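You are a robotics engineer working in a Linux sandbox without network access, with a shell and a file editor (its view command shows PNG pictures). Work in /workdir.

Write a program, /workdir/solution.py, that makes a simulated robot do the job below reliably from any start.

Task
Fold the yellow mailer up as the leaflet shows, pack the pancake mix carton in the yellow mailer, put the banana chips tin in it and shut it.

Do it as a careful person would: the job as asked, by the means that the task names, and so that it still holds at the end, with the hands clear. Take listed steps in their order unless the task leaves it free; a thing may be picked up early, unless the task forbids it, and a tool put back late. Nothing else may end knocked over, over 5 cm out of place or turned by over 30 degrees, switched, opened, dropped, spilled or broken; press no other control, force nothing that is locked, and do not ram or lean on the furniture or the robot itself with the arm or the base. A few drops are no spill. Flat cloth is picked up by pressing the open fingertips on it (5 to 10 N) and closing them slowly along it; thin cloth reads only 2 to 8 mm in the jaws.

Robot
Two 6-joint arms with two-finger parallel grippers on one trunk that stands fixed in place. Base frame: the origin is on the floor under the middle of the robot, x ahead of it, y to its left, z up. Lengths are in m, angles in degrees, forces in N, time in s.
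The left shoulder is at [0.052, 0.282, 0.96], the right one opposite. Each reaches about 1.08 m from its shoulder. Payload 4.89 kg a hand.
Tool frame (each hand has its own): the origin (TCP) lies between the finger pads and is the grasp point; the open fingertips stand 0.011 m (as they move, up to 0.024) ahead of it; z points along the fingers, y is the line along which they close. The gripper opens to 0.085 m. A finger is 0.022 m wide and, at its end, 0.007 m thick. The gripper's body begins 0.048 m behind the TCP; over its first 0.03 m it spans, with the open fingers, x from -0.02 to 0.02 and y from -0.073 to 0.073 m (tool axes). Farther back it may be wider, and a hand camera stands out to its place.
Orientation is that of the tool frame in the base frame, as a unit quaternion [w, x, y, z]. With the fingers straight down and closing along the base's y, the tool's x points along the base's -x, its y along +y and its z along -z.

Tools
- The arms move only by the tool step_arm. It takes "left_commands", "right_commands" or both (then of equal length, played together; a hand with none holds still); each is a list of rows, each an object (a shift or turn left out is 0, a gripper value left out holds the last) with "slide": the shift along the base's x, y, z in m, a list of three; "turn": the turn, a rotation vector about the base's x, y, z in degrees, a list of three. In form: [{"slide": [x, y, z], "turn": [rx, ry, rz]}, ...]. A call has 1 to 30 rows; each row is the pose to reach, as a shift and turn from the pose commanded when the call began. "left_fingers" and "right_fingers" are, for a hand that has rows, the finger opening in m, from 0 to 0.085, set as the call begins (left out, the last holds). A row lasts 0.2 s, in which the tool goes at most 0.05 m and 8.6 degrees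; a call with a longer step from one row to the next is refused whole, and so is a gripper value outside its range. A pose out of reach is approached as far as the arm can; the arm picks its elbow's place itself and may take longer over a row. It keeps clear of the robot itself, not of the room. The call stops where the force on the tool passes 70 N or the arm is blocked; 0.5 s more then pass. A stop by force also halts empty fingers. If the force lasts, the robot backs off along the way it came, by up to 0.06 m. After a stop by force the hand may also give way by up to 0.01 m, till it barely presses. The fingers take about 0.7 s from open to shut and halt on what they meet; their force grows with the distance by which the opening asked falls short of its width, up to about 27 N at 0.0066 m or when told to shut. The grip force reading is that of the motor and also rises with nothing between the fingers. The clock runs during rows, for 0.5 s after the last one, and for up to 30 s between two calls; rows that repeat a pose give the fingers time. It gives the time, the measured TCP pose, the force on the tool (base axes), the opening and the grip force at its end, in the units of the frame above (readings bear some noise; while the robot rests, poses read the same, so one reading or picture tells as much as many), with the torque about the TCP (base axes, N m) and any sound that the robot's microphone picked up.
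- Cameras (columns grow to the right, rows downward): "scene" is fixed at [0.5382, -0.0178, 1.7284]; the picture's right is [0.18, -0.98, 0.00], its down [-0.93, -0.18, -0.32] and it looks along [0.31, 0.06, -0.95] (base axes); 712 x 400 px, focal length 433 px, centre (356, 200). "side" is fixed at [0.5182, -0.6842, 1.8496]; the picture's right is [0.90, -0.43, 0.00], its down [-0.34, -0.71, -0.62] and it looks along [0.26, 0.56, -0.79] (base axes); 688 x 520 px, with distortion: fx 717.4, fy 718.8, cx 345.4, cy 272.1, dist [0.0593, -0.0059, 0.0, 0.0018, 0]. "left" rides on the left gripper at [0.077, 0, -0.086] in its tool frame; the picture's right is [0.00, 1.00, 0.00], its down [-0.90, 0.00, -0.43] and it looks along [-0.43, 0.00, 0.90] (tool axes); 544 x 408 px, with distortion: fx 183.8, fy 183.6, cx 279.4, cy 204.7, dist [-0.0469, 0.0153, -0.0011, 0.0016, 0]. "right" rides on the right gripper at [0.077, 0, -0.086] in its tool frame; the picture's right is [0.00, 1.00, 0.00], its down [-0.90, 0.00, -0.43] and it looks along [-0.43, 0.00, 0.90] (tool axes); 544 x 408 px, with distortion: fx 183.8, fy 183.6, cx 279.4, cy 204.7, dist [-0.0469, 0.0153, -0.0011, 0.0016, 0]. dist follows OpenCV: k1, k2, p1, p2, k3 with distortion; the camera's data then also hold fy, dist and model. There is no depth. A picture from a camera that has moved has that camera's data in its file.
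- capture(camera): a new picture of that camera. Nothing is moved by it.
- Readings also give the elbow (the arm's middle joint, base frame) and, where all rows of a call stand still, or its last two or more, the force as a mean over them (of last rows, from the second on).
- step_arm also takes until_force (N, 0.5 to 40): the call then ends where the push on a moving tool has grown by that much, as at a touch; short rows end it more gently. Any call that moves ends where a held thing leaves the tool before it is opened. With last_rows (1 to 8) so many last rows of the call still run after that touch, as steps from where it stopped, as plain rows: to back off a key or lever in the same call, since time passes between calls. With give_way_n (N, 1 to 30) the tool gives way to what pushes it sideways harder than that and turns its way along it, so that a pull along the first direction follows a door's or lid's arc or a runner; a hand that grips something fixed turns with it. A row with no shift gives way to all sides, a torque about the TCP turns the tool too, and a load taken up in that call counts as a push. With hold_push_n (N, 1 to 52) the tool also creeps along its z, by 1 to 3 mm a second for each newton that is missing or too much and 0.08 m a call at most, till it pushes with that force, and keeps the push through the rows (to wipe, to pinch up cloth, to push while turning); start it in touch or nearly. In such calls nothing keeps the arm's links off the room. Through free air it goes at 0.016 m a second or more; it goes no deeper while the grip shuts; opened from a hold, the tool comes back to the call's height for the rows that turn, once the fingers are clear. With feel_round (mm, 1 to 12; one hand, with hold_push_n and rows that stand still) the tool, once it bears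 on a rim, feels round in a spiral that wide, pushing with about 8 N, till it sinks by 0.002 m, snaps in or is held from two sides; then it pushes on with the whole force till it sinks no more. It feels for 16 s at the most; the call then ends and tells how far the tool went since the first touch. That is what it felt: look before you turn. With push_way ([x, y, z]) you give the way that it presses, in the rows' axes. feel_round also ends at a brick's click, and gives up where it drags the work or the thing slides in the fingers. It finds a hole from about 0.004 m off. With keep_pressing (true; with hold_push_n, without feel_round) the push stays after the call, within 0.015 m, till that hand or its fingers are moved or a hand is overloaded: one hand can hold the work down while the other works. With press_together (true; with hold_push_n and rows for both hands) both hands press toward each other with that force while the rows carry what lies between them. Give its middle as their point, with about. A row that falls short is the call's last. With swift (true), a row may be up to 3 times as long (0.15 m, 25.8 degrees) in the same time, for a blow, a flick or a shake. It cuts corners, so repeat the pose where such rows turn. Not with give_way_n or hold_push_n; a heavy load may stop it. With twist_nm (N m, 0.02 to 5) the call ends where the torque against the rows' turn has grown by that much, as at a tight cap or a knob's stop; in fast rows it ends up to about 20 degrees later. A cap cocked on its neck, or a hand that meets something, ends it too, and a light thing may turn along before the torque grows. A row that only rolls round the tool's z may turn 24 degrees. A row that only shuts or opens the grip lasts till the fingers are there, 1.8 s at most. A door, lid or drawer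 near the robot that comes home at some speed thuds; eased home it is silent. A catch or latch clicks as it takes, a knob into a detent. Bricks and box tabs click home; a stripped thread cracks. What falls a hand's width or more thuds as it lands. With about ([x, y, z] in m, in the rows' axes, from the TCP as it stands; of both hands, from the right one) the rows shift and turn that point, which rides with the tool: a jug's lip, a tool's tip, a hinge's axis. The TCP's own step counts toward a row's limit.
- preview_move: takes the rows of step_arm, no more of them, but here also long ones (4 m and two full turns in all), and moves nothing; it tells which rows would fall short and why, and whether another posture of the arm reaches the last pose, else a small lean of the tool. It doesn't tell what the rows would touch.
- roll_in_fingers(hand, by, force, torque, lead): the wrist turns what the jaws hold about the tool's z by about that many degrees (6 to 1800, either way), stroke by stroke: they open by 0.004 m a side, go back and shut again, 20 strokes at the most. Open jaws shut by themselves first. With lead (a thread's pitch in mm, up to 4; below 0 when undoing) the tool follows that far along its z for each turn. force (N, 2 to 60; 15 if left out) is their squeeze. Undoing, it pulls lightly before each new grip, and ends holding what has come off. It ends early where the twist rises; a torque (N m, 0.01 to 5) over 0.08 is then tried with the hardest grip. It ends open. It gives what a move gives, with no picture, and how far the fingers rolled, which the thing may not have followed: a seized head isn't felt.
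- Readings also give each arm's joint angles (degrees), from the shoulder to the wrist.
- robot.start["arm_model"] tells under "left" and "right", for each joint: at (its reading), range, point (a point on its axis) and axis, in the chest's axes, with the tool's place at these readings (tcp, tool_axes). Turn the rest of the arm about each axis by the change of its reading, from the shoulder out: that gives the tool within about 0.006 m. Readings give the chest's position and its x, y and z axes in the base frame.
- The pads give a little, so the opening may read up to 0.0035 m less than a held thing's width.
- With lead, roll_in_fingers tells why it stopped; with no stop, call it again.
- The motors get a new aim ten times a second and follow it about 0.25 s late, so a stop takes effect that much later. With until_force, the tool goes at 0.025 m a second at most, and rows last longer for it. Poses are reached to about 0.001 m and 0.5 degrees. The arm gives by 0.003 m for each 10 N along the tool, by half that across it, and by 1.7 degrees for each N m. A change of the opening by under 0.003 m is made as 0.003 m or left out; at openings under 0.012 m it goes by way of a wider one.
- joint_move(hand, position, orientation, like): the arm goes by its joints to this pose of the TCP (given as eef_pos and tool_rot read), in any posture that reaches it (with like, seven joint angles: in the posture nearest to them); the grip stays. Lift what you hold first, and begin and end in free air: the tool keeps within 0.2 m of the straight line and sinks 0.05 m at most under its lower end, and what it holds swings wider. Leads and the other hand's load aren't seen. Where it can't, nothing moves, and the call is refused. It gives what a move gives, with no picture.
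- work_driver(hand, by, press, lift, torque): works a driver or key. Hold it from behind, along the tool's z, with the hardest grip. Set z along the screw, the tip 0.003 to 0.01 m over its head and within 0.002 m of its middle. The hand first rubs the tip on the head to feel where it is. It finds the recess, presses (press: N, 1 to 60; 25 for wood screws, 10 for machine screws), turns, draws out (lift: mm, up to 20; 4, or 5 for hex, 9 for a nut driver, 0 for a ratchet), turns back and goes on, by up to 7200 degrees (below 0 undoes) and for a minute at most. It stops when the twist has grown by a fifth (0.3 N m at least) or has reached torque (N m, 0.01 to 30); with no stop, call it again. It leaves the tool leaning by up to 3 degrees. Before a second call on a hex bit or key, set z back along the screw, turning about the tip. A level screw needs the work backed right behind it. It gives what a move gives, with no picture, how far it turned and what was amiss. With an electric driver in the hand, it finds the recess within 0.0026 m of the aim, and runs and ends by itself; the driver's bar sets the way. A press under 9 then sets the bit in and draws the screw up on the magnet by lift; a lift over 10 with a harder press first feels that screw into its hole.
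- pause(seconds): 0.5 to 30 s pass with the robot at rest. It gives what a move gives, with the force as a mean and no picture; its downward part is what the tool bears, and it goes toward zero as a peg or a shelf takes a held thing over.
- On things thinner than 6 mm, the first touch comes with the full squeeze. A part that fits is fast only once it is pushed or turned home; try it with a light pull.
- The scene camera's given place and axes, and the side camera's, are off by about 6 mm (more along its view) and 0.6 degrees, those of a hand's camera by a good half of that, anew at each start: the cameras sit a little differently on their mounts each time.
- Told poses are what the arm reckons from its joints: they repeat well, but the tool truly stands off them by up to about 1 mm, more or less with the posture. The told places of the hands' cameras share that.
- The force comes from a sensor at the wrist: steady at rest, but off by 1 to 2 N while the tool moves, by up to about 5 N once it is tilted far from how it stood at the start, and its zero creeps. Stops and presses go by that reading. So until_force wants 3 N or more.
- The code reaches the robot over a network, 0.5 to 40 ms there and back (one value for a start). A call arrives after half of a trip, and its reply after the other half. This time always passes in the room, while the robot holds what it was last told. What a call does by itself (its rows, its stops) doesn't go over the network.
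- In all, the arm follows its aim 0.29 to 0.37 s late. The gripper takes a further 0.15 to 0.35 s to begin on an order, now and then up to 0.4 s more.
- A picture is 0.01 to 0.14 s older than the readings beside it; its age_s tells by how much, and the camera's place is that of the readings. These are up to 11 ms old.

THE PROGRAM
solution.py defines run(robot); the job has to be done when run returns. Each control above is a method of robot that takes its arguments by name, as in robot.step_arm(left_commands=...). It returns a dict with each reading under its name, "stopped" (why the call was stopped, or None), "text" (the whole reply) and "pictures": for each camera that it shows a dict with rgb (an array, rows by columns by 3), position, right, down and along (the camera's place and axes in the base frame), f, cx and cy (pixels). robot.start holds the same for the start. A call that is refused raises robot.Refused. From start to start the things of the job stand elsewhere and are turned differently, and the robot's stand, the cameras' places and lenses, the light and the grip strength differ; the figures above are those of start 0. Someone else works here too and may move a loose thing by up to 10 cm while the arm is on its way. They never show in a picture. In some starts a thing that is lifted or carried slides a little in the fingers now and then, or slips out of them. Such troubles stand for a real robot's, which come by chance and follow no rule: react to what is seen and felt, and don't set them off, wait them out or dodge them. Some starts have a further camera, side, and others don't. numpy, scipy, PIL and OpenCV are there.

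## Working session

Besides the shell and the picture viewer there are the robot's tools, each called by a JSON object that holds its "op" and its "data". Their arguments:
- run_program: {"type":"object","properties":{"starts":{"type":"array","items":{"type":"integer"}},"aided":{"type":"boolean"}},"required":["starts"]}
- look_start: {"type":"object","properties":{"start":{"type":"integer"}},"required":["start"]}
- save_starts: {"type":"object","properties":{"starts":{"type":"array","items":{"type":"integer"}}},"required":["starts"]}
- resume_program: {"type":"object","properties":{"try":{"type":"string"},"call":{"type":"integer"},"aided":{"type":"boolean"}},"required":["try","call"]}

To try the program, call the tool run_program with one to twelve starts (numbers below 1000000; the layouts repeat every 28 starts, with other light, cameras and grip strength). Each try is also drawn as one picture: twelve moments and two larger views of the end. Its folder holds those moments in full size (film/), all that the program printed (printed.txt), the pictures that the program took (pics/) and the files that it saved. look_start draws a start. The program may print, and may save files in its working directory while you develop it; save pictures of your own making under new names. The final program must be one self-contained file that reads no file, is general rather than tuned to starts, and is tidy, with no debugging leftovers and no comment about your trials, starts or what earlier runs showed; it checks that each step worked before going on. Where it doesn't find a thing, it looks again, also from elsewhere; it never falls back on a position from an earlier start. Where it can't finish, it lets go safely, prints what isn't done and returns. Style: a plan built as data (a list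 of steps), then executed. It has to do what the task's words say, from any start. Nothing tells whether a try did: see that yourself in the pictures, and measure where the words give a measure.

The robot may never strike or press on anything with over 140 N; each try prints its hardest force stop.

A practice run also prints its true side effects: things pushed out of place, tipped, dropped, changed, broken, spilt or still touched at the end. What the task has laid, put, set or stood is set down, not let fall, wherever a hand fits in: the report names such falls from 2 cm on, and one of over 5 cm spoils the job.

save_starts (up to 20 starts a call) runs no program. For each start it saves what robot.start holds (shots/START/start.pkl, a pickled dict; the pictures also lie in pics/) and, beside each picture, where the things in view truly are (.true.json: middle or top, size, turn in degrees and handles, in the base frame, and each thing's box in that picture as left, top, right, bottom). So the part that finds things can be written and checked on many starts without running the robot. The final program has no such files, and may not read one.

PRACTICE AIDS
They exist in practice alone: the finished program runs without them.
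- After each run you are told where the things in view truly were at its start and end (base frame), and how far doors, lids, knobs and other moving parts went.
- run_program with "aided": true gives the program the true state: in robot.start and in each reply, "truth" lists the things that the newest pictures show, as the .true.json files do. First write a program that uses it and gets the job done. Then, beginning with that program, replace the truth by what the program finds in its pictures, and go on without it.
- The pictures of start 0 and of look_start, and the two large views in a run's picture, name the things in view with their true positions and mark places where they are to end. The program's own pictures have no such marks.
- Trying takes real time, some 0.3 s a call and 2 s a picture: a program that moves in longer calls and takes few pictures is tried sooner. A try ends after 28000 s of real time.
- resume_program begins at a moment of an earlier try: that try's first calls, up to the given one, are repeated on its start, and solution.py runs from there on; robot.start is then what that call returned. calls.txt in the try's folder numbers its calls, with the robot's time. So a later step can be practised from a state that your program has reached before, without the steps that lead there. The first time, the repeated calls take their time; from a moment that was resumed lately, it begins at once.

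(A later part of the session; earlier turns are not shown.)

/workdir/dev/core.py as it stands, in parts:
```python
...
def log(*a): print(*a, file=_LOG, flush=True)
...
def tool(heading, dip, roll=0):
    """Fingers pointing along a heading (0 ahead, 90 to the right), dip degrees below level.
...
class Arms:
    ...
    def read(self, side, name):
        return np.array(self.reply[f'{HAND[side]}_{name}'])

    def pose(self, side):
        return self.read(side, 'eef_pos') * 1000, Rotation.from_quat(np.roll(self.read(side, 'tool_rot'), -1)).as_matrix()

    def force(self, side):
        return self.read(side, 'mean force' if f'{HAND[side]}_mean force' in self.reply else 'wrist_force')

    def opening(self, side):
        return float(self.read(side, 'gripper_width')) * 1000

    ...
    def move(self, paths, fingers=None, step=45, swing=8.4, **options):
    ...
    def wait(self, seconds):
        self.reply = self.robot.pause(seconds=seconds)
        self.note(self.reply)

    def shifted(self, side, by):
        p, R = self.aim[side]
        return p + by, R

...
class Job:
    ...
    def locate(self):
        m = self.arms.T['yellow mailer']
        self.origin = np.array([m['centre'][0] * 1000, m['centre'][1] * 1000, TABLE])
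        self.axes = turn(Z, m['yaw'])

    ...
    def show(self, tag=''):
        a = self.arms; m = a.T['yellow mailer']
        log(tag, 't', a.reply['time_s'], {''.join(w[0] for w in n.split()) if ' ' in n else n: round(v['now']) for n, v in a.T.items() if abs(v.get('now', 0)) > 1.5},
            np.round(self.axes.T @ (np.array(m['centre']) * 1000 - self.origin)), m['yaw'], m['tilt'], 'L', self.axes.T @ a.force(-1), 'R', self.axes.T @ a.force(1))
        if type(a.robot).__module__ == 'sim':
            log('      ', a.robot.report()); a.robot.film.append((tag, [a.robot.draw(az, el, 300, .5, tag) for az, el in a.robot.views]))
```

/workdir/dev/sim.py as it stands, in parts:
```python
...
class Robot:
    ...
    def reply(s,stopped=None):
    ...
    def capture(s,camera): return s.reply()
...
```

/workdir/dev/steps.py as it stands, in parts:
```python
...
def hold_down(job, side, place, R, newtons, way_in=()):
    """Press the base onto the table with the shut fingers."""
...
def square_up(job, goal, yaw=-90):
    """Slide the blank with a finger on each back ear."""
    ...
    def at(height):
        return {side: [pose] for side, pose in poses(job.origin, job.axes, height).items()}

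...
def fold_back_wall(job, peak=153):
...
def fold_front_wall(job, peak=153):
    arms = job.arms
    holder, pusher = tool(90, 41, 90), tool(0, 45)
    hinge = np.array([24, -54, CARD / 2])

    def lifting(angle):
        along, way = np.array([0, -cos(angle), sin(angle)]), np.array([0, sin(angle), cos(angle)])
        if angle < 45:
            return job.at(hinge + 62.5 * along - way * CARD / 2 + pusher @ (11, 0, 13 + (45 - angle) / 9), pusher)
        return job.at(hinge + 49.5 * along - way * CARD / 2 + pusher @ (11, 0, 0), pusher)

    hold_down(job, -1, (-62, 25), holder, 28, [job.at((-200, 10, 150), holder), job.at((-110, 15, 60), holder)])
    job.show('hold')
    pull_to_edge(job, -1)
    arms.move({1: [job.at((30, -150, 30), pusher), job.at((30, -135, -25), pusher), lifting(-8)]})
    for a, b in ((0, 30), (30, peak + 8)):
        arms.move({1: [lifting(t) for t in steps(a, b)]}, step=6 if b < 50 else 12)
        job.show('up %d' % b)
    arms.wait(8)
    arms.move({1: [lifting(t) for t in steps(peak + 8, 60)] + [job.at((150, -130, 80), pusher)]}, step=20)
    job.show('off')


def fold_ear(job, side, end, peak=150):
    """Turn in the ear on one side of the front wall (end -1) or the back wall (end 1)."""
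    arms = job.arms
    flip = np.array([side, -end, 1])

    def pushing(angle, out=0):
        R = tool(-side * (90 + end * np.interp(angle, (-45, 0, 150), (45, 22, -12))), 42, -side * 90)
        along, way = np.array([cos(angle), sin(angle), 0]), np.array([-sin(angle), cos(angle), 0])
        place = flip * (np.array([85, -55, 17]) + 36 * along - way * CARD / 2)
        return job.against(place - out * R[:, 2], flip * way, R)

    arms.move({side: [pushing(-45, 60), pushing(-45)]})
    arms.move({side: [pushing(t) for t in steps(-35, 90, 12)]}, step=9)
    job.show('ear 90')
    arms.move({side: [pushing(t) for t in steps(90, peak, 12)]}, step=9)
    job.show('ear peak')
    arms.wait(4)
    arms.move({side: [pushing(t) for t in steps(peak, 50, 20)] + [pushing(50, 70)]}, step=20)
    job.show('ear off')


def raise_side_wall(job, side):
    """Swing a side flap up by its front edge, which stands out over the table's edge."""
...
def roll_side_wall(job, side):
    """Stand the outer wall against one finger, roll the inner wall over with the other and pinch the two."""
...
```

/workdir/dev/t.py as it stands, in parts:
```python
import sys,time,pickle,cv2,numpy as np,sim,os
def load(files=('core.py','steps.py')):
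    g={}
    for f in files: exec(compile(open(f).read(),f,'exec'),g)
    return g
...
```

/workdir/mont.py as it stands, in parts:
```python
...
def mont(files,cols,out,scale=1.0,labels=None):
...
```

View /workdir/m.png

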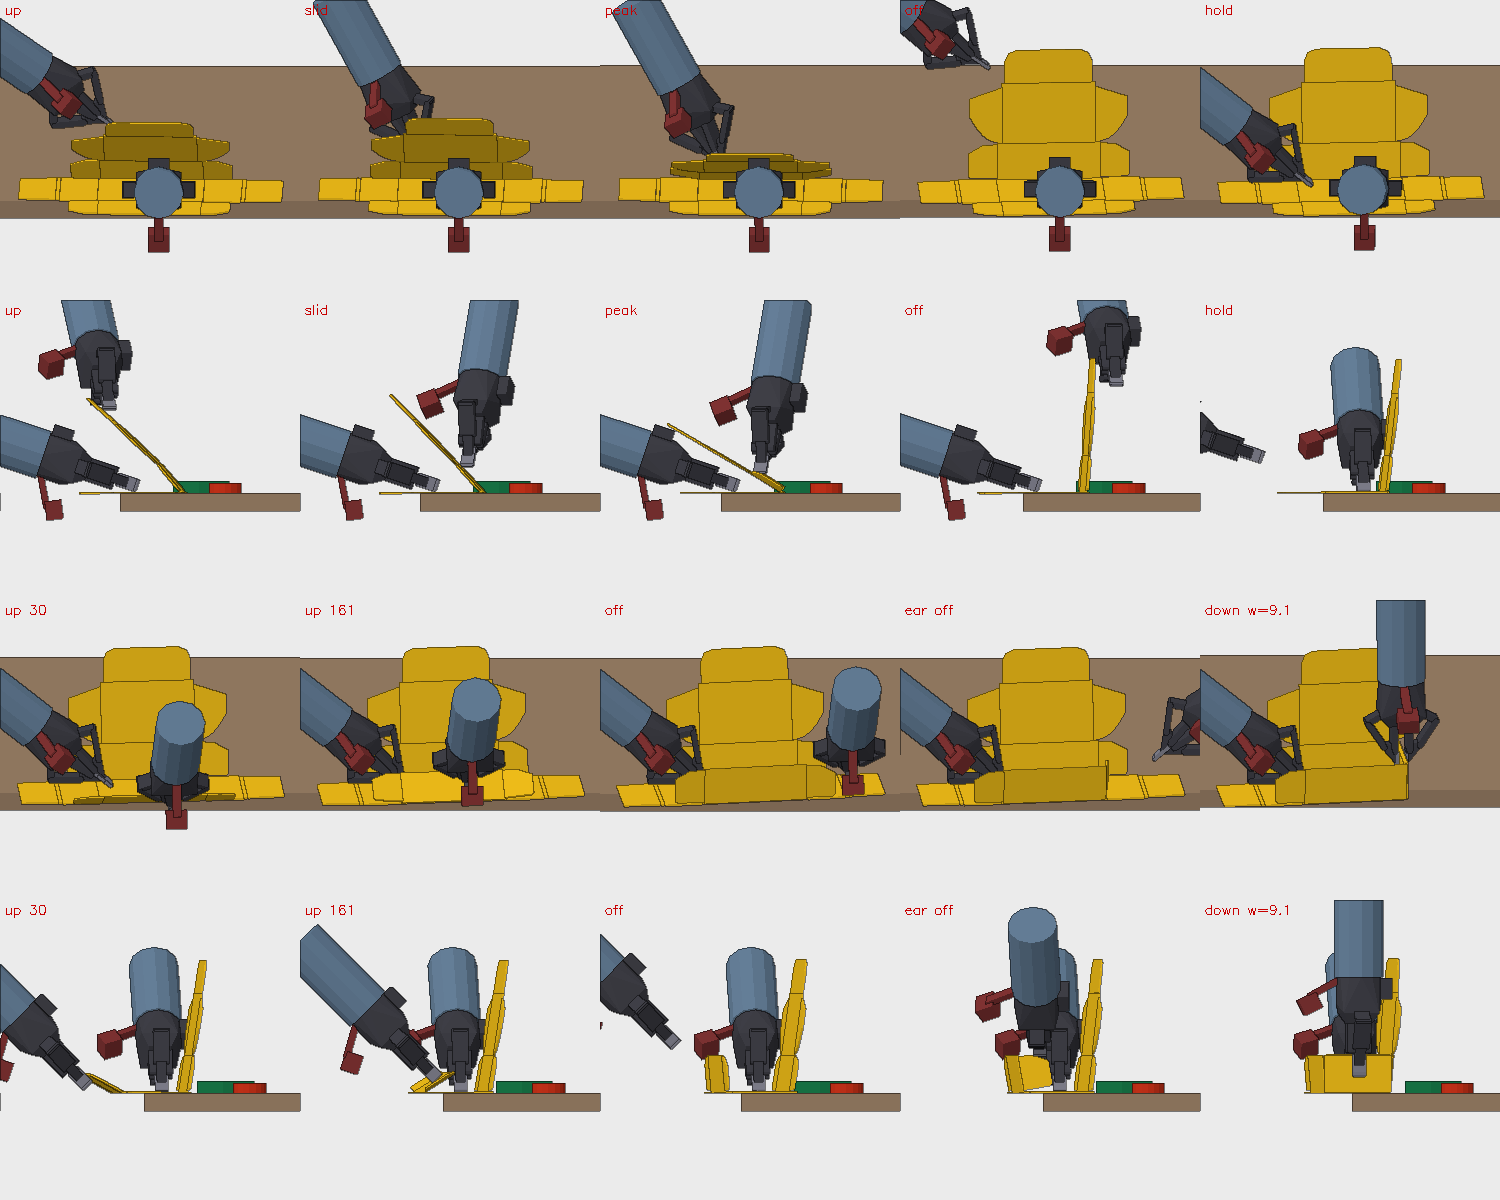

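```bash
cd /workdir/dev; python - <<'E'
s=open('steps.py').read()
s=s.replace("np.interp(angle, (-45, 0, 150), (45, 22, -12))","np.interp(angle, (0, 150), (20, -12))")
s=s.replace("[pushing(-45, 60), pushing(-45)]","[pushing(-45, 50), pushing(-45)]")
s=s.replace('''[job.at((150, -130, 80), pusher)]}, step=20)
    job.show('off')
''','''[job.at((150, -130, 80), pusher)]}, step=20)
    job.show('off')
    arms.move({-1: [arms.shifted(-1, 22 * Z)]}, step=10)
    job.locate()
    hold_down(job, -1, (-58, 5), holder, 26)
    job.locate()
''')
open('steps.py','w').write(s)
s=open('core.py').read()
s=s.replace("""log(tag, 't', a.reply['time_s'], {''.join(w[0] for w in n.split()) if ' ' in n else n: round(v['now']) for n, v in a.T.items() if abs(v.get('now', 0)) > 1.5},
            np.round(self.axes.T @ (np.array(m['centre']) * 1000 - self.origin)), m['yaw'], m['tilt'], 'L', self.axes.T @ a.force(-1), 'R', self.axes.T @ a.force(1))""",
"""I = lambda v: ','.join('%d' % round(x) for x in v)
        now = {n: round(v['now']) for n, v in a.T.items() if 'now' in v}; old = getattr(self, 'old', {}); self.old = now
        log(tag, '|', ' '.join('%s=%d' % (''.join(w[0] for w in n.split()) if ' ' in n else n, v) for n, v in now.items() if v != old.get(n, 0)), '|',
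            I((self.axes.T @ (np.array(m['centre']) * 1000 - self.origin))[:2]), '%.0f' % m['yaw'], 'tilt%d' % m['tilt'] if m['tilt'] else '', 'L' + I(self.axes.T @ a.force(-1)), 'R' + I(self.axes.T @ a.force(1)))""")
open('core.py','w').write(s)
E
cat > main.py <<'E'


def run(robot):
    j = Job(robot); j.edge = 655; a = j.arms
    for i in range(2):
        square_up(j, np.array([705, 20, 740.])); j.locate()
    fold_back_wall(j); j.locate(); fold_front_wall(j); j.locate(); fold_ear(j, 1, -1); fold_ear(j, 1, 1)
    raise_side_wall(j, 1); j.locate(); roll_side_wall(j, 1)
    a.move({}, {1: 40}); j.show('let go')
    a.wait(2); j.show('later')
    robot.capture(camera='side'); robot.capture(camera='right')
E
cat core.py steps.py main.py > ../solution.py
```

```text
(no output)
```

{"op": "run_program", "data": {"starts": [20], "aided": true}}

```text
start 20: the program ran to its end; ended at 171 s after 78 calls; force stops 0; side effects: kit box is still touched; picture: runs/013_start20/film.png
truly, at the start (base frame, m): yellow mailer middle [0.753, -0.071, 0.741], turned -88.0 degrees; pancake mix carton middle [0.81, 0.355, 0.75], turned 113.0 degrees; yellow mailer inside top [0.757, -0.071, 0.743], turned -88.0 degrees; banana chips tin middle [0.873, -0.283, 0.749], turned -109.0 degrees; yellow mailer right inner wall middle [0.759, -0.26, 0.741], turned to 0.0 degrees (shut 90.0, open 0.0); yellow mailer right front ear middle [0.672, -0.182, 0.741], turned to -0.0 degrees (shut 90.0, open 0.0); yellow mailer right wall top middle [0.758, -0.226, 0.741], turned to 0.0 degrees (shut 90.0, open 0.0); yellow mailer right outer wall middle [0.757, -0.191, 0.741], turned to -0.0 degrees (shut 90.0, open 0.0); yellow mailer front wall middle [0.668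, -0.074, 0.741], turned to -0.0 degrees (shut 90.0, open 0.0); yellow mailer right back ear middle [0.841, -0.177, 0.741], turned to 0.0 degrees (shut 90.0, open 0.0); yellow mailer left inner wall middle [0.747, 0.118, 0.741], turned to 0.0 degrees (shut 90.0, open 0.0); yellow mailer left front ear middle [0.666, 0.035, 0.741], turned to -0.0 degrees (shut 90.0, open 0.0); yellow mailer left wall top middle [0.748, 0.084, 0.741], turned to 0.0 degrees (shut 90.0, open 0.0); yellow mailer left outer wall middle [0.749, 0.049, 0.741], turned to -0.0 degrees (shut 90.0, open 0.0); yellow mailer back wall middle [0.839, -0.068, 0.741], turned to -0.0 degrees (shut 90.0, open 0.0); yellow mailer right lid wing middle [0.926, -0.166, 0.741], turned to 0.0 degrees (shut 90.0, open 0.0)
truly, at the end (base frame, m): yellow mailer middle [0.679, 0.015, 0.741], turned -88.0 degrees; pancake mix carton middle [0.81, 0.355, 0.75], turned 113.0 degrees; yellow mailer inside top [0.683, 0.015, 0.743], turned -88.0 degrees; banana chips tin middle [0.873, -0.283, 0.749], turned -109.0 degrees; yellow mailer right wall top middle [0.682, -0.07, 0.806], turned to 69.3 degrees (shut 90.0, open 0.0); yellow mailer right inner wall middle [0.682, -0.066, 0.776], turned to 109.5 degrees (shut 90.0, open 0.0); yellow mailer right outer wall middle [0.682, -0.073, 0.773], turned to 89.9 degrees (shut 90.0, open 0.0); yellow mailer right front ear middle [0.65, -0.071, 0.773], turned to 89.5 degrees (shut 90.0, open 0.0); yellow mailer right back ear middle [0.715, -0.069, 0.774], turned to 89.5 degrees (shut 90.0, open 0.0); yellow mailer left outer wall middle [0.675, 0.135, 0.742], turned to 0.1 degrees (shut 90.0, open 0.0); yellow mailer left back ear middle [0.743, 0.124, 0.77], turned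 to -25.6 degrees (shut 90.0, open 0.0); yellow mailer left wall top middle [0.674, 0.17, 0.742], turned to -0.0 degrees (shut 90.0, open 0.0); yellow mailer left front ear middle [0.605, 0.116, 0.77], turned to -38.2 degrees (shut 90.0, open 0.0); yellow mailer right lid wing middle [0.747, -0.083, 0.857], turned to 0.0 degrees (shut 90.0, open 0.0); yellow mailer back wall middle [0.736, 0.017, 0.773], turned to 84.4 degrees (shut 90.0, open 0.0); yellow mailer front wall middle [0.623, 0.013, 0.773], turned to 85.6 degrees (shut 90.0, open 0.0)
truly, parts that move: yellow mailer right inner wall turns from 90 (shut) to 0 (open) degrees: 0 at the start, 0 to 110.2 on the way, 109.5 at the end; yellow mailer right front ear turns from 90 (shut) to 0 (open) degrees: -0 at the start, -69.7 to 152.5 on the way, 89.5 at the end; yellow mailer right wall top turns from 90 (shut) to 0 (open) degrees: 0 at the start, 0 to 92 on the way, 69.3 at the end; yellow mailer right outer wall turns from 90 (shut) to 0 (open) degrees: -0 at the start, -0 to 90.4 on the way, 89.9 at the end; yellow mailer front wall turns from 90 (shut) to 0 (open) degrees: -0 at the start, -2.9 to 158.4 on the way, 85.6 at the end; yellow mailer right back ear turns from 90 (shut) to 0 (open) degrees: 0 at the start, -49 to 147.6 on the way, 89.5 at the end; yellow mailer left inner wall turns from 90 (shut) to 0 (open) degrees: 0 at the start, 0 to 0 on the way, -0 at the end; yellow mailer left front ear turns from 90 (shut) to 0 (open) degrees: -0 at the start, -69.7 to 0.1 on the way, -38.2 at the end
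```

```bash
cd /workdir; cat $(ls -d runs/* | tail -1)/log.txt
```

```text
press |  | 0,0 -88  L0,-1,7 R-1,-1,9
slid |  | -81,-38 -89  L3,1,6 R2,1,7
press |  | 0,0 -89  L0,-1,7 R-1,0,9
slid |  | -7,-6 -90  L2,1,7 R3,2,8
seesaw | fw=-3 | 0,-1 -90 tilt6 L0,1,0 R-2,2,2
hold | fw=0 bw=6 lid=4 | 2,0 -92  L-1,1,-1 R0,2,26
up | bw=130 lid=8 tf=1 | 2,0 -92  L0,2,0 R0,2,26
slid | rbe=-2 bw=135 lbe=-2 lid=1 | 0,0 -92  L0,2,2 R0,3,26
peak | rbe=-30 bw=148 lbe=-30 | 0,0 -92  L2,12,10 R-1,2,25
held | rbe=-49 bw=152 lbe=-49 lid=-5 tf=0 | 0,0 -92  L1,9,6 R0,1,25
off | rbe=-26 bw=91 lid=2 | 0,0 -92  L0,1,-1 R-1,2,26
done | lbe=-26 | 0,-1 -92  L1,1,0 R-2,3,1
hold |  | 0,1 -92  L1,-6,25 R-2,3,1
pulled 20 | bw=87 lid=1 | 0,-15 -91  L-1,6,23 R-2,3,0
pulled 8 | bw=86 lid=0 | 0,-8 -91  L-2,3,23 R-2,3,1
up 30 | fw=28 low=1 | 0,0 -90  L-2,3,23 R-1,0,-3
up 161 | rfe=-20 fw=145 lfe=-20 low=0 | 1,1 -90  L-1,5,21 R3,-15,27
off | rfe=-38 fw=93 lfe=-38 | 1,2 -90  L-2,3,23 R-1,2,1
ear 90 | rfe=90 fw=92 | 0,0 -89  L-1,-4,24 R2,-1,2
ear peak | rfe=151 fw=87 | 0,0 -89  L-1,-4,24 R1,0,1
ear off | rfe=89 fw=86 | 0,1 -89  L-2,-3,24 R-1,-1,1
ear 90 | rbe=90 bw=90 | 0,1 -89  L0,-4,24 R2,0,1
ear peak | rbe=148 bw=84 | 0,1 -89  L-1,-3,23 R1,-1,2
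ear off | rbe=85 | 0,1 -89  L-1,-3,24 R0,-1,0
pulled 6 | bw=83 | 0,-3 -89  L-1,4,22 R0,-1,1
side 30 | riw=5 rwt=6 row=28 | 0,0 -88  L-1,4,22 R-1,1,-1
side 70 | riw=6 row=65 | 0,0 -88  L-1,4,22 R0,2,1
side 92 | riw=5 row=88 | 0,0 -88  L-1,4,22 R0,2,0
side off | riw=1 rwt=1 row=47 | 0,0 -88  L-1,4,22 R-1,2,1
open |  | 0,0 -88  L-1,4,23 R0,-1,2
risen | riw=2 rwt=3 row=87 rbe=89 | 0,0 -88  L-1,4,22 R1,-1,1
roll 45 | riw=13 rfe=90 rwt=31 row=90 rbe=90 | 0,0 -88  L-1,3,22 R2,-1,2
roll 90 | riw=12 rwt=77 | 0,0 -88  L-1,4,22 R1,-1,3
upright | riw=27 rwt=89 bw=84 | 0,0 -88  L0,3,22 R0,-1,2
w 46 | riw=40 rwt=90 | 0,0 -88  L-1,4,22 R-2,-1,1
w 36 | riw=51 rwt=91 | 0,0 -88  L-1,3,23 R-2,1,1
w 27 | riw=62 rwt=92 rbe=89 | 0,0 -88  L0,4,23 R-2,1,0
w 19 | riw=73 rfe=89 rwt=91 row=89 | 0,0 -88  L-1,3,23 R-3,1,0
w 13 | riw=90 rwt=79 | 0,0 -88  L0,3,22 R-6,-1,2
pinched w=9.3 | riw=110 rfe=90 rwt=70 row=90 rbe=90 | 0,0 -88  L0,3,22 R0,0,3
down w=9.3 |  | 0,0 -88  L0,4,22 R-1,-1,8
down w=9.3 |  | 0,0 -88  L-1,4,22 R0,-3,14
down w=9.3 |  | 0,0 -88  L-1,4,22 R0,-4,19
let go | rwt=69 | 0,0 -88  L-1,3,23 R-1,0,0
later |  | 0,0 -88  L-1,3,23 R-1,0,0
```

```bash
cd /workdir; ls runs/013_start20/pics | tail -4; tail -12 runs/013_start20/calls.txt | tr '\n' ';'; python -c "
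import cv2,glob;from mont import mont
a=cv2.imread(sorted(glob.glob('runs/013_start20/pics/*side.png'))[-1])[220:400,370:560];b=cv2.imread(sorted(glob.glob('runs/013_start20/pics/*right.png'))[-1])[120:380,200:460]
mont([cv2.resize(a,(700,663),interpolation=cv2.INTER_CUBIC),cv2.resize(b,(700,700),interpolation=cv2.INTER_CUBIC)],2,'m.png')"
```

```text
100_side.json
100_side.png
101_right.json
101_right.png
67 156.6 s step_arm;68 157.7 s step_arm;69 158.7 s step_arm;70 160.4 s step_arm;71 162.3 s step_arm;72 163.4 s step_arm;73 164.4 s step_arm;74 165.5 s step_arm;75 168.0 s step_arm;76 170.5 s pause;77 170.6 s capture;78 170.6 s capture;
```

View /workdir/m.png

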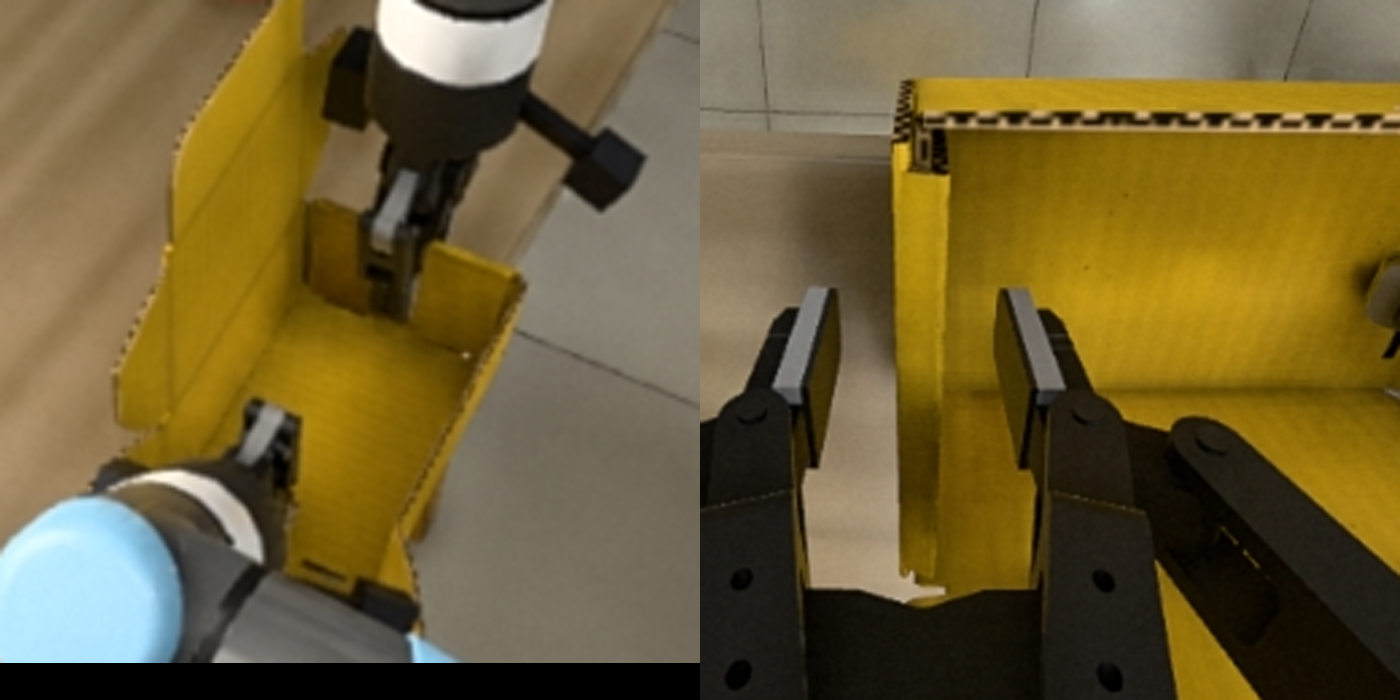

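```bash
cd /workdir/dev; cat > main.py <<'E'


def run(robot):
    j = Job(robot); j.edge = 655; a = j.arms
    j.show('start')
    def fine(t): log(t, [a.T['right ' + n]['now'] for n in ('outer wall', 'wall top', 'inner wall')], a.force(1), a.opening(1), a.pose(1)[0])
    R = tool(-90, 90, -90)
    a.move({1: [j.at((85, 0, 85), R, 40)]}); a.move({1: [j.at((83, 0, 75), R)] * 3}, {1: 0}); fine('over')
    for z in (68, 66, 64, 62, 60, 58):
        a.move({1: [j.at((83, 0, z), R)] * 2}, step=3); fine('press %d' % z)
    a.move({1: [j.at((83, 0, 85), R)]}); fine('off')
    a.move({}, {1: 30})
    a.move({1: [j.at((85, 0, 10), R, 9)]}); a.move({1: [a.aim[1]] * 4}, {1: 0}); fine('low pinch')
    for i in range(3):
        a.move({1: [a.shifted(1, -2 * Z)] * 2}); fine('down')
    a.move({1: [a.shifted(1, 6 * Z)] * 2}); a.move({}, {1: 40}); fine('let go')
    robot.capture(camera='side')
E
cat core.py steps.py main.py > ../solution.py
```

```text
(no output)
```

{"op": "resume_program", "data": {"try": "runs/013_start20", "call": 76, "aided": true}}

```text
start 20: the program ran to its end; ended at 192 s after 18 calls; force stops 1, the hardest at 84 N; side effects: kit box is still touched; picture: runs/014_start20/film.png
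truly, at the start (base frame, m): yellow mailer middle [0.753, -0.071, 0.741], turned -88.0 degrees; pancake mix carton middle [0.81, 0.355, 0.75], turned 113.0 degrees; yellow mailer inside top [0.757, -0.071, 0.743], turned -88.0 degrees; banana chips tin middle [0.873, -0.283, 0.749], turned -109.0 degrees; yellow mailer right inner wall middle [0.759, -0.26, 0.741], turned to 0.0 degrees (shut 90.0, open 0.0); yellow mailer right front ear middle [0.672, -0.182, 0.741], turned to -0.0 degrees (shut 90.0, open 0.0); yellow mailer right wall top middle [0.758, -0.226, 0.741], turned to 0.0 degrees (shut 90.0, open 0.0); yellow mailer right outer wall middle [0.757, -0.191, 0.741], turned to -0.0 degrees (shut 90.0, open 0.0); yellow mailer front wall middle [0.668, -0.074, 0.741], turned to -0.0 degrees (shut 90.0, open 0.0); yellow mailer right back ear middle [0.841, -0.177, 0.741], turned to 0.0 degrees (shut 90.0, open 0.0); yellow mailer left inner wall middle [0.747, 0.118, 0.741], turned to 0.0 degrees (shut 90.0, open 0.0); yellow mailer left front ear middle [0.666, 0.035, 0.741], turned to -0.0 degrees (shut 90.0, open 0.0); yellow mailer left wall top middle [0.748, 0.084, 0.741], turned to 0.0 degrees (shut 90.0, open 0.0); yellow mailer left outer wall middle [0.749, 0.049, 0.741], turned to -0.0 degrees (shut 90.0, open 0.0); yellow mailer back wall middle [0.839, -0.068, 0.741], turned to -0.0 degrees (shut 90.0, open 0.0); yellow mailer right lid wing middle [0.926, -0.166, 0.741], turned to 0.0 degrees (shut 90.0, open 0.0)
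truly, at the end (base frame, m): yellow mailer middle [0.682, 0.027, 0.741], turned -88.0 degrees; pancake mix carton middle [0.81, 0.355, 0.75], turned 113.0 degrees; yellow mailer inside top [0.686, 0.027, 0.743], turned -88.0 degrees; banana chips tin middle [0.873, -0.283, 0.749], turned -109.0 degrees; yellow mailer right inner wall middle [0.685, -0.082, 0.803], turned to 57.9 degrees (shut 90.0, open 0.0); yellow mailer left outer wall middle [0.678, 0.147, 0.742], turned to 0.0 degrees (shut 90.0, open 0.0); yellow mailer right wall top middle [0.686, -0.109, 0.785], turned to 54.6 degrees (shut 90.0, open 0.0); yellow mailer right front ear middle [0.652, -0.06, 0.773], turned to 87.2 degrees (shut 90.0, open 0.0); yellow mailer right back ear middle [0.717, -0.06, 0.773], turned to 82.4 degrees (shut 90.0, open 0.0); yellow mailer right outer wall middle [0.685, -0.086, 0.762], turned to 39.8 degrees (shut 90.0, open 0.0); yellow mailer right lid wing middle [0.746, -0.071, 0.857], turned to 0.0 degrees (shut 90.0, open 0.0); yellow mailer left back ear middle [0.745, 0.135, 0.771], turned to -25.6 degrees (shut 90.0, open 0.0); yellow mailer left front ear middle [0.608, 0.128, 0.77], turned to -38.1 degrees (shut 90.0, open 0.0); yellow mailer back wall middle [0.738, 0.029, 0.773], turned to 86.1 degrees (shut 90.0, open 0.0); yellow mailer left wall top middle [0.677, 0.182, 0.742], turned to -0.0 degrees (shut 90.0, open 0.0); yellow mailer front wall middle [0.625, 0.025, 0.773], turned to 85.8 degrees (shut 90.0, open 0.0)
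truly, parts that move: yellow mailer right inner wall turns from 90 (shut) to 0 (open) degrees: 0 at the start, 0 to 110.2 on the way, 57.9 at the end; yellow mailer right front ear turns from 90 (shut) to 0 (open) degrees: -0 at the start, -69.7 to 152.5 on the way, 87.2 at the end; yellow mailer right wall top turns from 90 (shut) to 0 (open) degrees: 0 at the start, 0 to 94.6 on the way, 54.6 at the end; yellow mailer right outer wall turns from 90 (shut) to 0 (open) degrees: -0 at the start, -0 to 90.5 on the way, 39.8 at the end; yellow mailer front wall turns from 90 (shut) to 0 (open) degrees: -0 at the start, -2.9 to 158.4 on the way, 85.8 at the end; yellow mailer right back ear turns from 90 (shut) to 0 (open) degrees: 0 at the start, -49 to 147.6 on the way, 82.4 at the end; yellow mailer left inner wall turns from 90 (shut) to 0 (open) degrees: 0 at the start, 0 to 0 on the way, -0 at the end; yellow mailer left front ear turns from 90 (shut) to 0 (open) degrees: -0 at the start, -69.7 to 0.1 on the way, -38.1 at the end
```

```bash
cd /workdir; cat $(ls -d runs/* | tail -1)/log.txt
```

```text
start | rwt=69 riw=110 row=90 rfe=90 rbe=90 lbe=-26 lfe=-38 bw=84 fw=86 | 0,0 -88  L-1,3,23 R-1,0,0
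over [90.5, 67.5, 64.3] [-0.5 -1.4  2.2] 0.0 [681.6 -68.2 832. ]
press 68 [90.5, 89.9, 64.0] [-2.6 -1.3 12.9] 0.0 [681.6 -67.  829.6]
press 66 [90.5, 91.3, 64.0] [-3.5 -2.  16. ] 0.0 [681.6 -67.  829.4]
press 64 [90.5, 91.8, 64.0] [-4.3 -2.6 20.2] 0.0 [681.6 -66.9 829.3]
press 62 [90.5, 92.6, 64.0] [-5.7 -3.  24.4] 0.0 [681.6 -66.9 829.2]
press 60 [90.5, 93.5, 64.0] [-6.8 -3.5 28.3] 0.0 [681.6 -66.9 829.1]
press 58 [90.5, 94.6, 63.9] [-7.9 -3.8 32.6] 0.0 [681.6 -67.1 828.9]
off [52.0, 53.9, 61.2] [0.4 0.3 0.1] 0.0 [681.4 -67.  839.7]
  STOPPED stopped in row 2 (right hand): the force on the tool passed its limit at 84 N (the readings are from
low pinch [27.8, 76.5, 47.5] [ 0.1 -3.7  4.3] 8.4 [683.8 -65.8 826.6]
down [27.1, 76.5, 48.7] [ 1.7 -4.7  4. ] 8.4 [683.7 -66.  825.6]
down [26.6, 76.8, 49.0] [ 0.6 -5.2  6.9] 8.4 [683.6 -66.  825. ]
down [26.4, 76.8, 49.2] [-0.6 -5.8 13.2] 8.1 [683.6 -66.1 824.9]
let go [39.8, 54.6, 57.9] [-0.3 -0.5  0.7] 40.300000000000004 [683.6 -65.  826.9]
```

```bash
cd /workdir/dev; cat > main.py <<'E'


def run(robot):
    j = Job(robot); j.edge = 655; a = j.arms
    def fine(t):
        q = [a.T['right ' + n]['now'] for n in ('outer wall', 'wall top', 'inner wall')]
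        log(t, q, '%.1f' % sum(q), j.axes.T @ a.force(1), '%.1f' % a.opening(1), j.axes.T @ (a.pose(1)[0] - j.origin))
        return q[1] > 80 and sum(q) > 266
    def end():
        a.move({}, {1: 40}); fine('let go'); a.wait(8); fine('later'); robot.capture(camera='side'); log(a.reply['text'][:300])
    fine('start')
    def pose(u, z, tilt, w=13): return j.at((u, 0, z), tool(-90, 90 + tilt, -90), w)
    for u, z, t in ((84.5, 28, 0), (85.5, 27, 0), (86.5, 26, 0), (87.5, 25, 3), (88, 24, 6), (88.5, 23, 8), (89, 22, 10), (89.5, 20, 12)):
        a.move({1: [pose(u, z, t)] * 3})
        if fine('A %s %s %s' % (u, z, t)): return end()
    a.move({1: [pose(85, 22, 0)] * 3}); fine('back')
    a.move({1: [pose(85, 22, 0, 9)] * 4}, {1: 0}); fine('pinch')
    for i in range(9):
        a.move({1: [a.shifted(1, -2.5 * Z)] * 2})
        if fine('down'): return end()
        if a.force(1)[2] > 50: break
    end()
E
cat core.py steps.py main.py > ../solution.py
```

```text
(no output)
```

{"op": "resume_program", "data": {"try": "runs/013_start20", "call": 70, "aided": true}}

```text
start 20: the program ran to its end; ended at 181 s after 10 calls; force stops 0; side effects: kit box is still touched; picture: runs/015_start20/film.png
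truly, at the start (base frame, m): yellow mailer middle [0.753, -0.071, 0.741], turned -88.0 degrees; pancake mix carton middle [0.81, 0.355, 0.75], turned 113.0 degrees; yellow mailer inside top [0.757, -0.071, 0.743], turned -88.0 degrees; banana chips tin middle [0.873, -0.283, 0.749], turned -109.0 degrees; yellow mailer right inner wall middle [0.759, -0.26, 0.741], turned to 0.0 degrees (shut 90.0, open 0.0); yellow mailer right front ear middle [0.672, -0.182, 0.741], turned to -0.0 degrees (shut 90.0, open 0.0); yellow mailer right wall top middle [0.758, -0.226, 0.741], turned to 0.0 degrees (shut 90.0, open 0.0); yellow mailer right outer wall middle [0.757, -0.191, 0.741], turned to -0.0 degrees (shut 90.0, open 0.0); yellow mailer front wall middle [0.668, -0.074, 0.741], turned to -0.0 degrees (shut 90.0, open 0.0); yellow mailer right back ear middle [0.841, -0.177, 0.741], turned to 0.0 degrees (shut 90.0, open 0.0); yellow mailer left inner wall middle [0.747, 0.118, 0.741], turned to 0.0 degrees (shut 90.0, open 0.0); yellow mailer left front ear middle [0.666, 0.035, 0.741], turned to -0.0 degrees (shut 90.0, open 0.0); yellow mailer left wall top middle [0.748, 0.084, 0.741], turned to 0.0 degrees (shut 90.0, open 0.0); yellow mailer left outer wall middle [0.749, 0.049, 0.741], turned to -0.0 degrees (shut 90.0, open 0.0); yellow mailer back wall middle [0.839, -0.068, 0.741], turned to -0.0 degrees (shut 90.0, open 0.0); yellow mailer right lid wing middle [0.926, -0.166, 0.741], turned to 0.0 degrees (shut 90.0, open 0.0)
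truly, at the end (base frame, m): yellow mailer middle [0.679, 0.015, 0.741], turned -88.0 degrees; pancake mix carton middle [0.81, 0.355, 0.75], turned 113.0 degrees; yellow mailer inside top [0.683, 0.015, 0.743], turned -88.0 degrees; banana chips tin middle [0.873, -0.283, 0.749], turned -109.0 degrees; yellow mailer right wall top middle [0.682, -0.07, 0.805], turned to 80.4 degrees (shut 90.0, open 0.0); yellow mailer right inner wall middle [0.682, -0.067, 0.775], turned to 98.9 degrees (shut 90.0, open 0.0); yellow mailer right outer wall middle [0.682, -0.074, 0.773], turned to 89.6 degrees (shut 90.0, open 0.0); yellow mailer right back ear middle [0.713, -0.069, 0.772], turned to 89.5 degrees (shut 90.0, open 0.0); yellow mailer right front ear middle [0.651, -0.071, 0.772], turned to 89.5 degrees (shut 90.0, open 0.0); yellow mailer left outer wall middle [0.675, 0.135, 0.742], turned to 0.1 degrees (shut 90.0, open 0.0); yellow mailer left back ear middle [0.741, 0.123, 0.771], turned to -25.6 degrees (shut 90.0, open 0.0); yellow mailer left wall top middle [0.674, 0.17, 0.742], turned to -0.0 degrees (shut 90.0, open 0.0); yellow mailer left front ear middle [0.606, 0.116, 0.771], turned to -38.2 degrees (shut 90.0, open 0.0); yellow mailer right lid wing middle [0.74, -0.083, 0.857], turned to 0.0 degrees (shut 90.0, open 0.0); yellow mailer back wall middle [0.734, 0.017, 0.773], turned to 87.8 degrees (shut 90.0, open 0.0); yellow mailer front wall middle [0.624, 0.013, 0.773], turned to 88.0 degrees (shut 90.0, open 0.0)
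truly, parts that move: yellow mailer right inner wall turns from 90 (shut) to 0 (open) degrees: 0 at the start, 0 to 106.9 on the way, 98.9 at the end; yellow mailer right front ear turns from 90 (shut) to 0 (open) degrees: -0 at the start, -69.7 to 152.5 on the way, 89.5 at the end; yellow mailer right wall top turns from 90 (shut) to 0 (open) degrees: 0 at the start, 0 to 92 on the way, 80.4 at the end; yellow mailer right outer wall turns from 90 (shut) to 0 (open) degrees: -0 at the start, -0 to 90.4 on the way, 89.6 at the end; yellow mailer front wall turns from 90 (shut) to 0 (open) degrees: -0 at the start, -2.9 to 158.4 on the way, 88 at the end; yellow mailer right back ear turns from 90 (shut) to 0 (open) degrees: 0 at the start, -49 to 147.6 on the way, 89.5 at the end; yellow mailer left inner wall turns from 90 (shut) to 0 (open) degrees: 0 at the start, 0 to 0 on the way, -0 at the end; yellow mailer left front ear turns from 90 (shut) to 0 (open) degrees: -0 at the start, -69.7 to 0.1 on the way, -38.2 at the end
```

```bash
cd /workdir; cat $(ls -d runs/* | tail -1)/log.txt
```

```text
start [89.0, 79.4, 89.5] 257.9 [-5.9 -0.8  2.2] 16.5 [82.4  0.5 53.7]
A 84.5 28 0 [89.1, 77.4, 92.5] 259.0 [-10.4   1.1   2.3] 15.7 [82.8  0.5 53.8]
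A 85.5 27 0 [89.1, 77.0, 93.2] 259.3 [-10.9   0.7   4.4] 15.7 [82.9  0.5 53.8]
A 86.5 26 0 [89.1, 76.4, 94.2] 259.7 [-13.1   0.7   6.3] 15.1 [83.4  0.4 53.8]
A 87.5 25 3 [89.2, 76.1, 94.6] 259.9 [-12.7   0.4   8.6] 16.5 [83.1  0.4 54.1]
A 88 24 6 [89.3, 74.3, 97.7] 261.3 [-10.6  -0.5  10.8] 17.1 [83.   0.4 54.5]
A 88.5 23 8 [89.7, 69.6, 106.9] 266.2 [-8.9 -2.5 14.1] 15.7 [83.8  0.4 54.3]
  SOUND ['heard: click, click']
A 89 22 10 [90.3, 80.4, 100.0] 270.7 [-6.  -0.9 11.2] 15.1 [84.1  0.7 51.3]
let go [89.6, 80.4, 98.9] 268.9 [-0.6  0.6 -0.3] 40.0 [84.   1.1 51.5]
later [89.6, 80.4, 98.9] 268.9 [-0.5  0.6 -0.4] 40.0 [84.   1.2 51.5]
time_s: 180.6
left_eef_pos: [0.682, 0.093, 0.7628]
left_tool_rot: [0.007, -0.007, 0.907, -0.421]
left_wrist_force: [2.6, -0.4, 22.8]
left_mean force: [2.69, -0.21, 22.74]
left_torque: [-0.2, 0.33, -0.16]
left_gripper_width: 0.0
left_grip_force: 29.6
left_joint angles: [0.8, 47.5, 0.0, 100.7, 150.7, 
```

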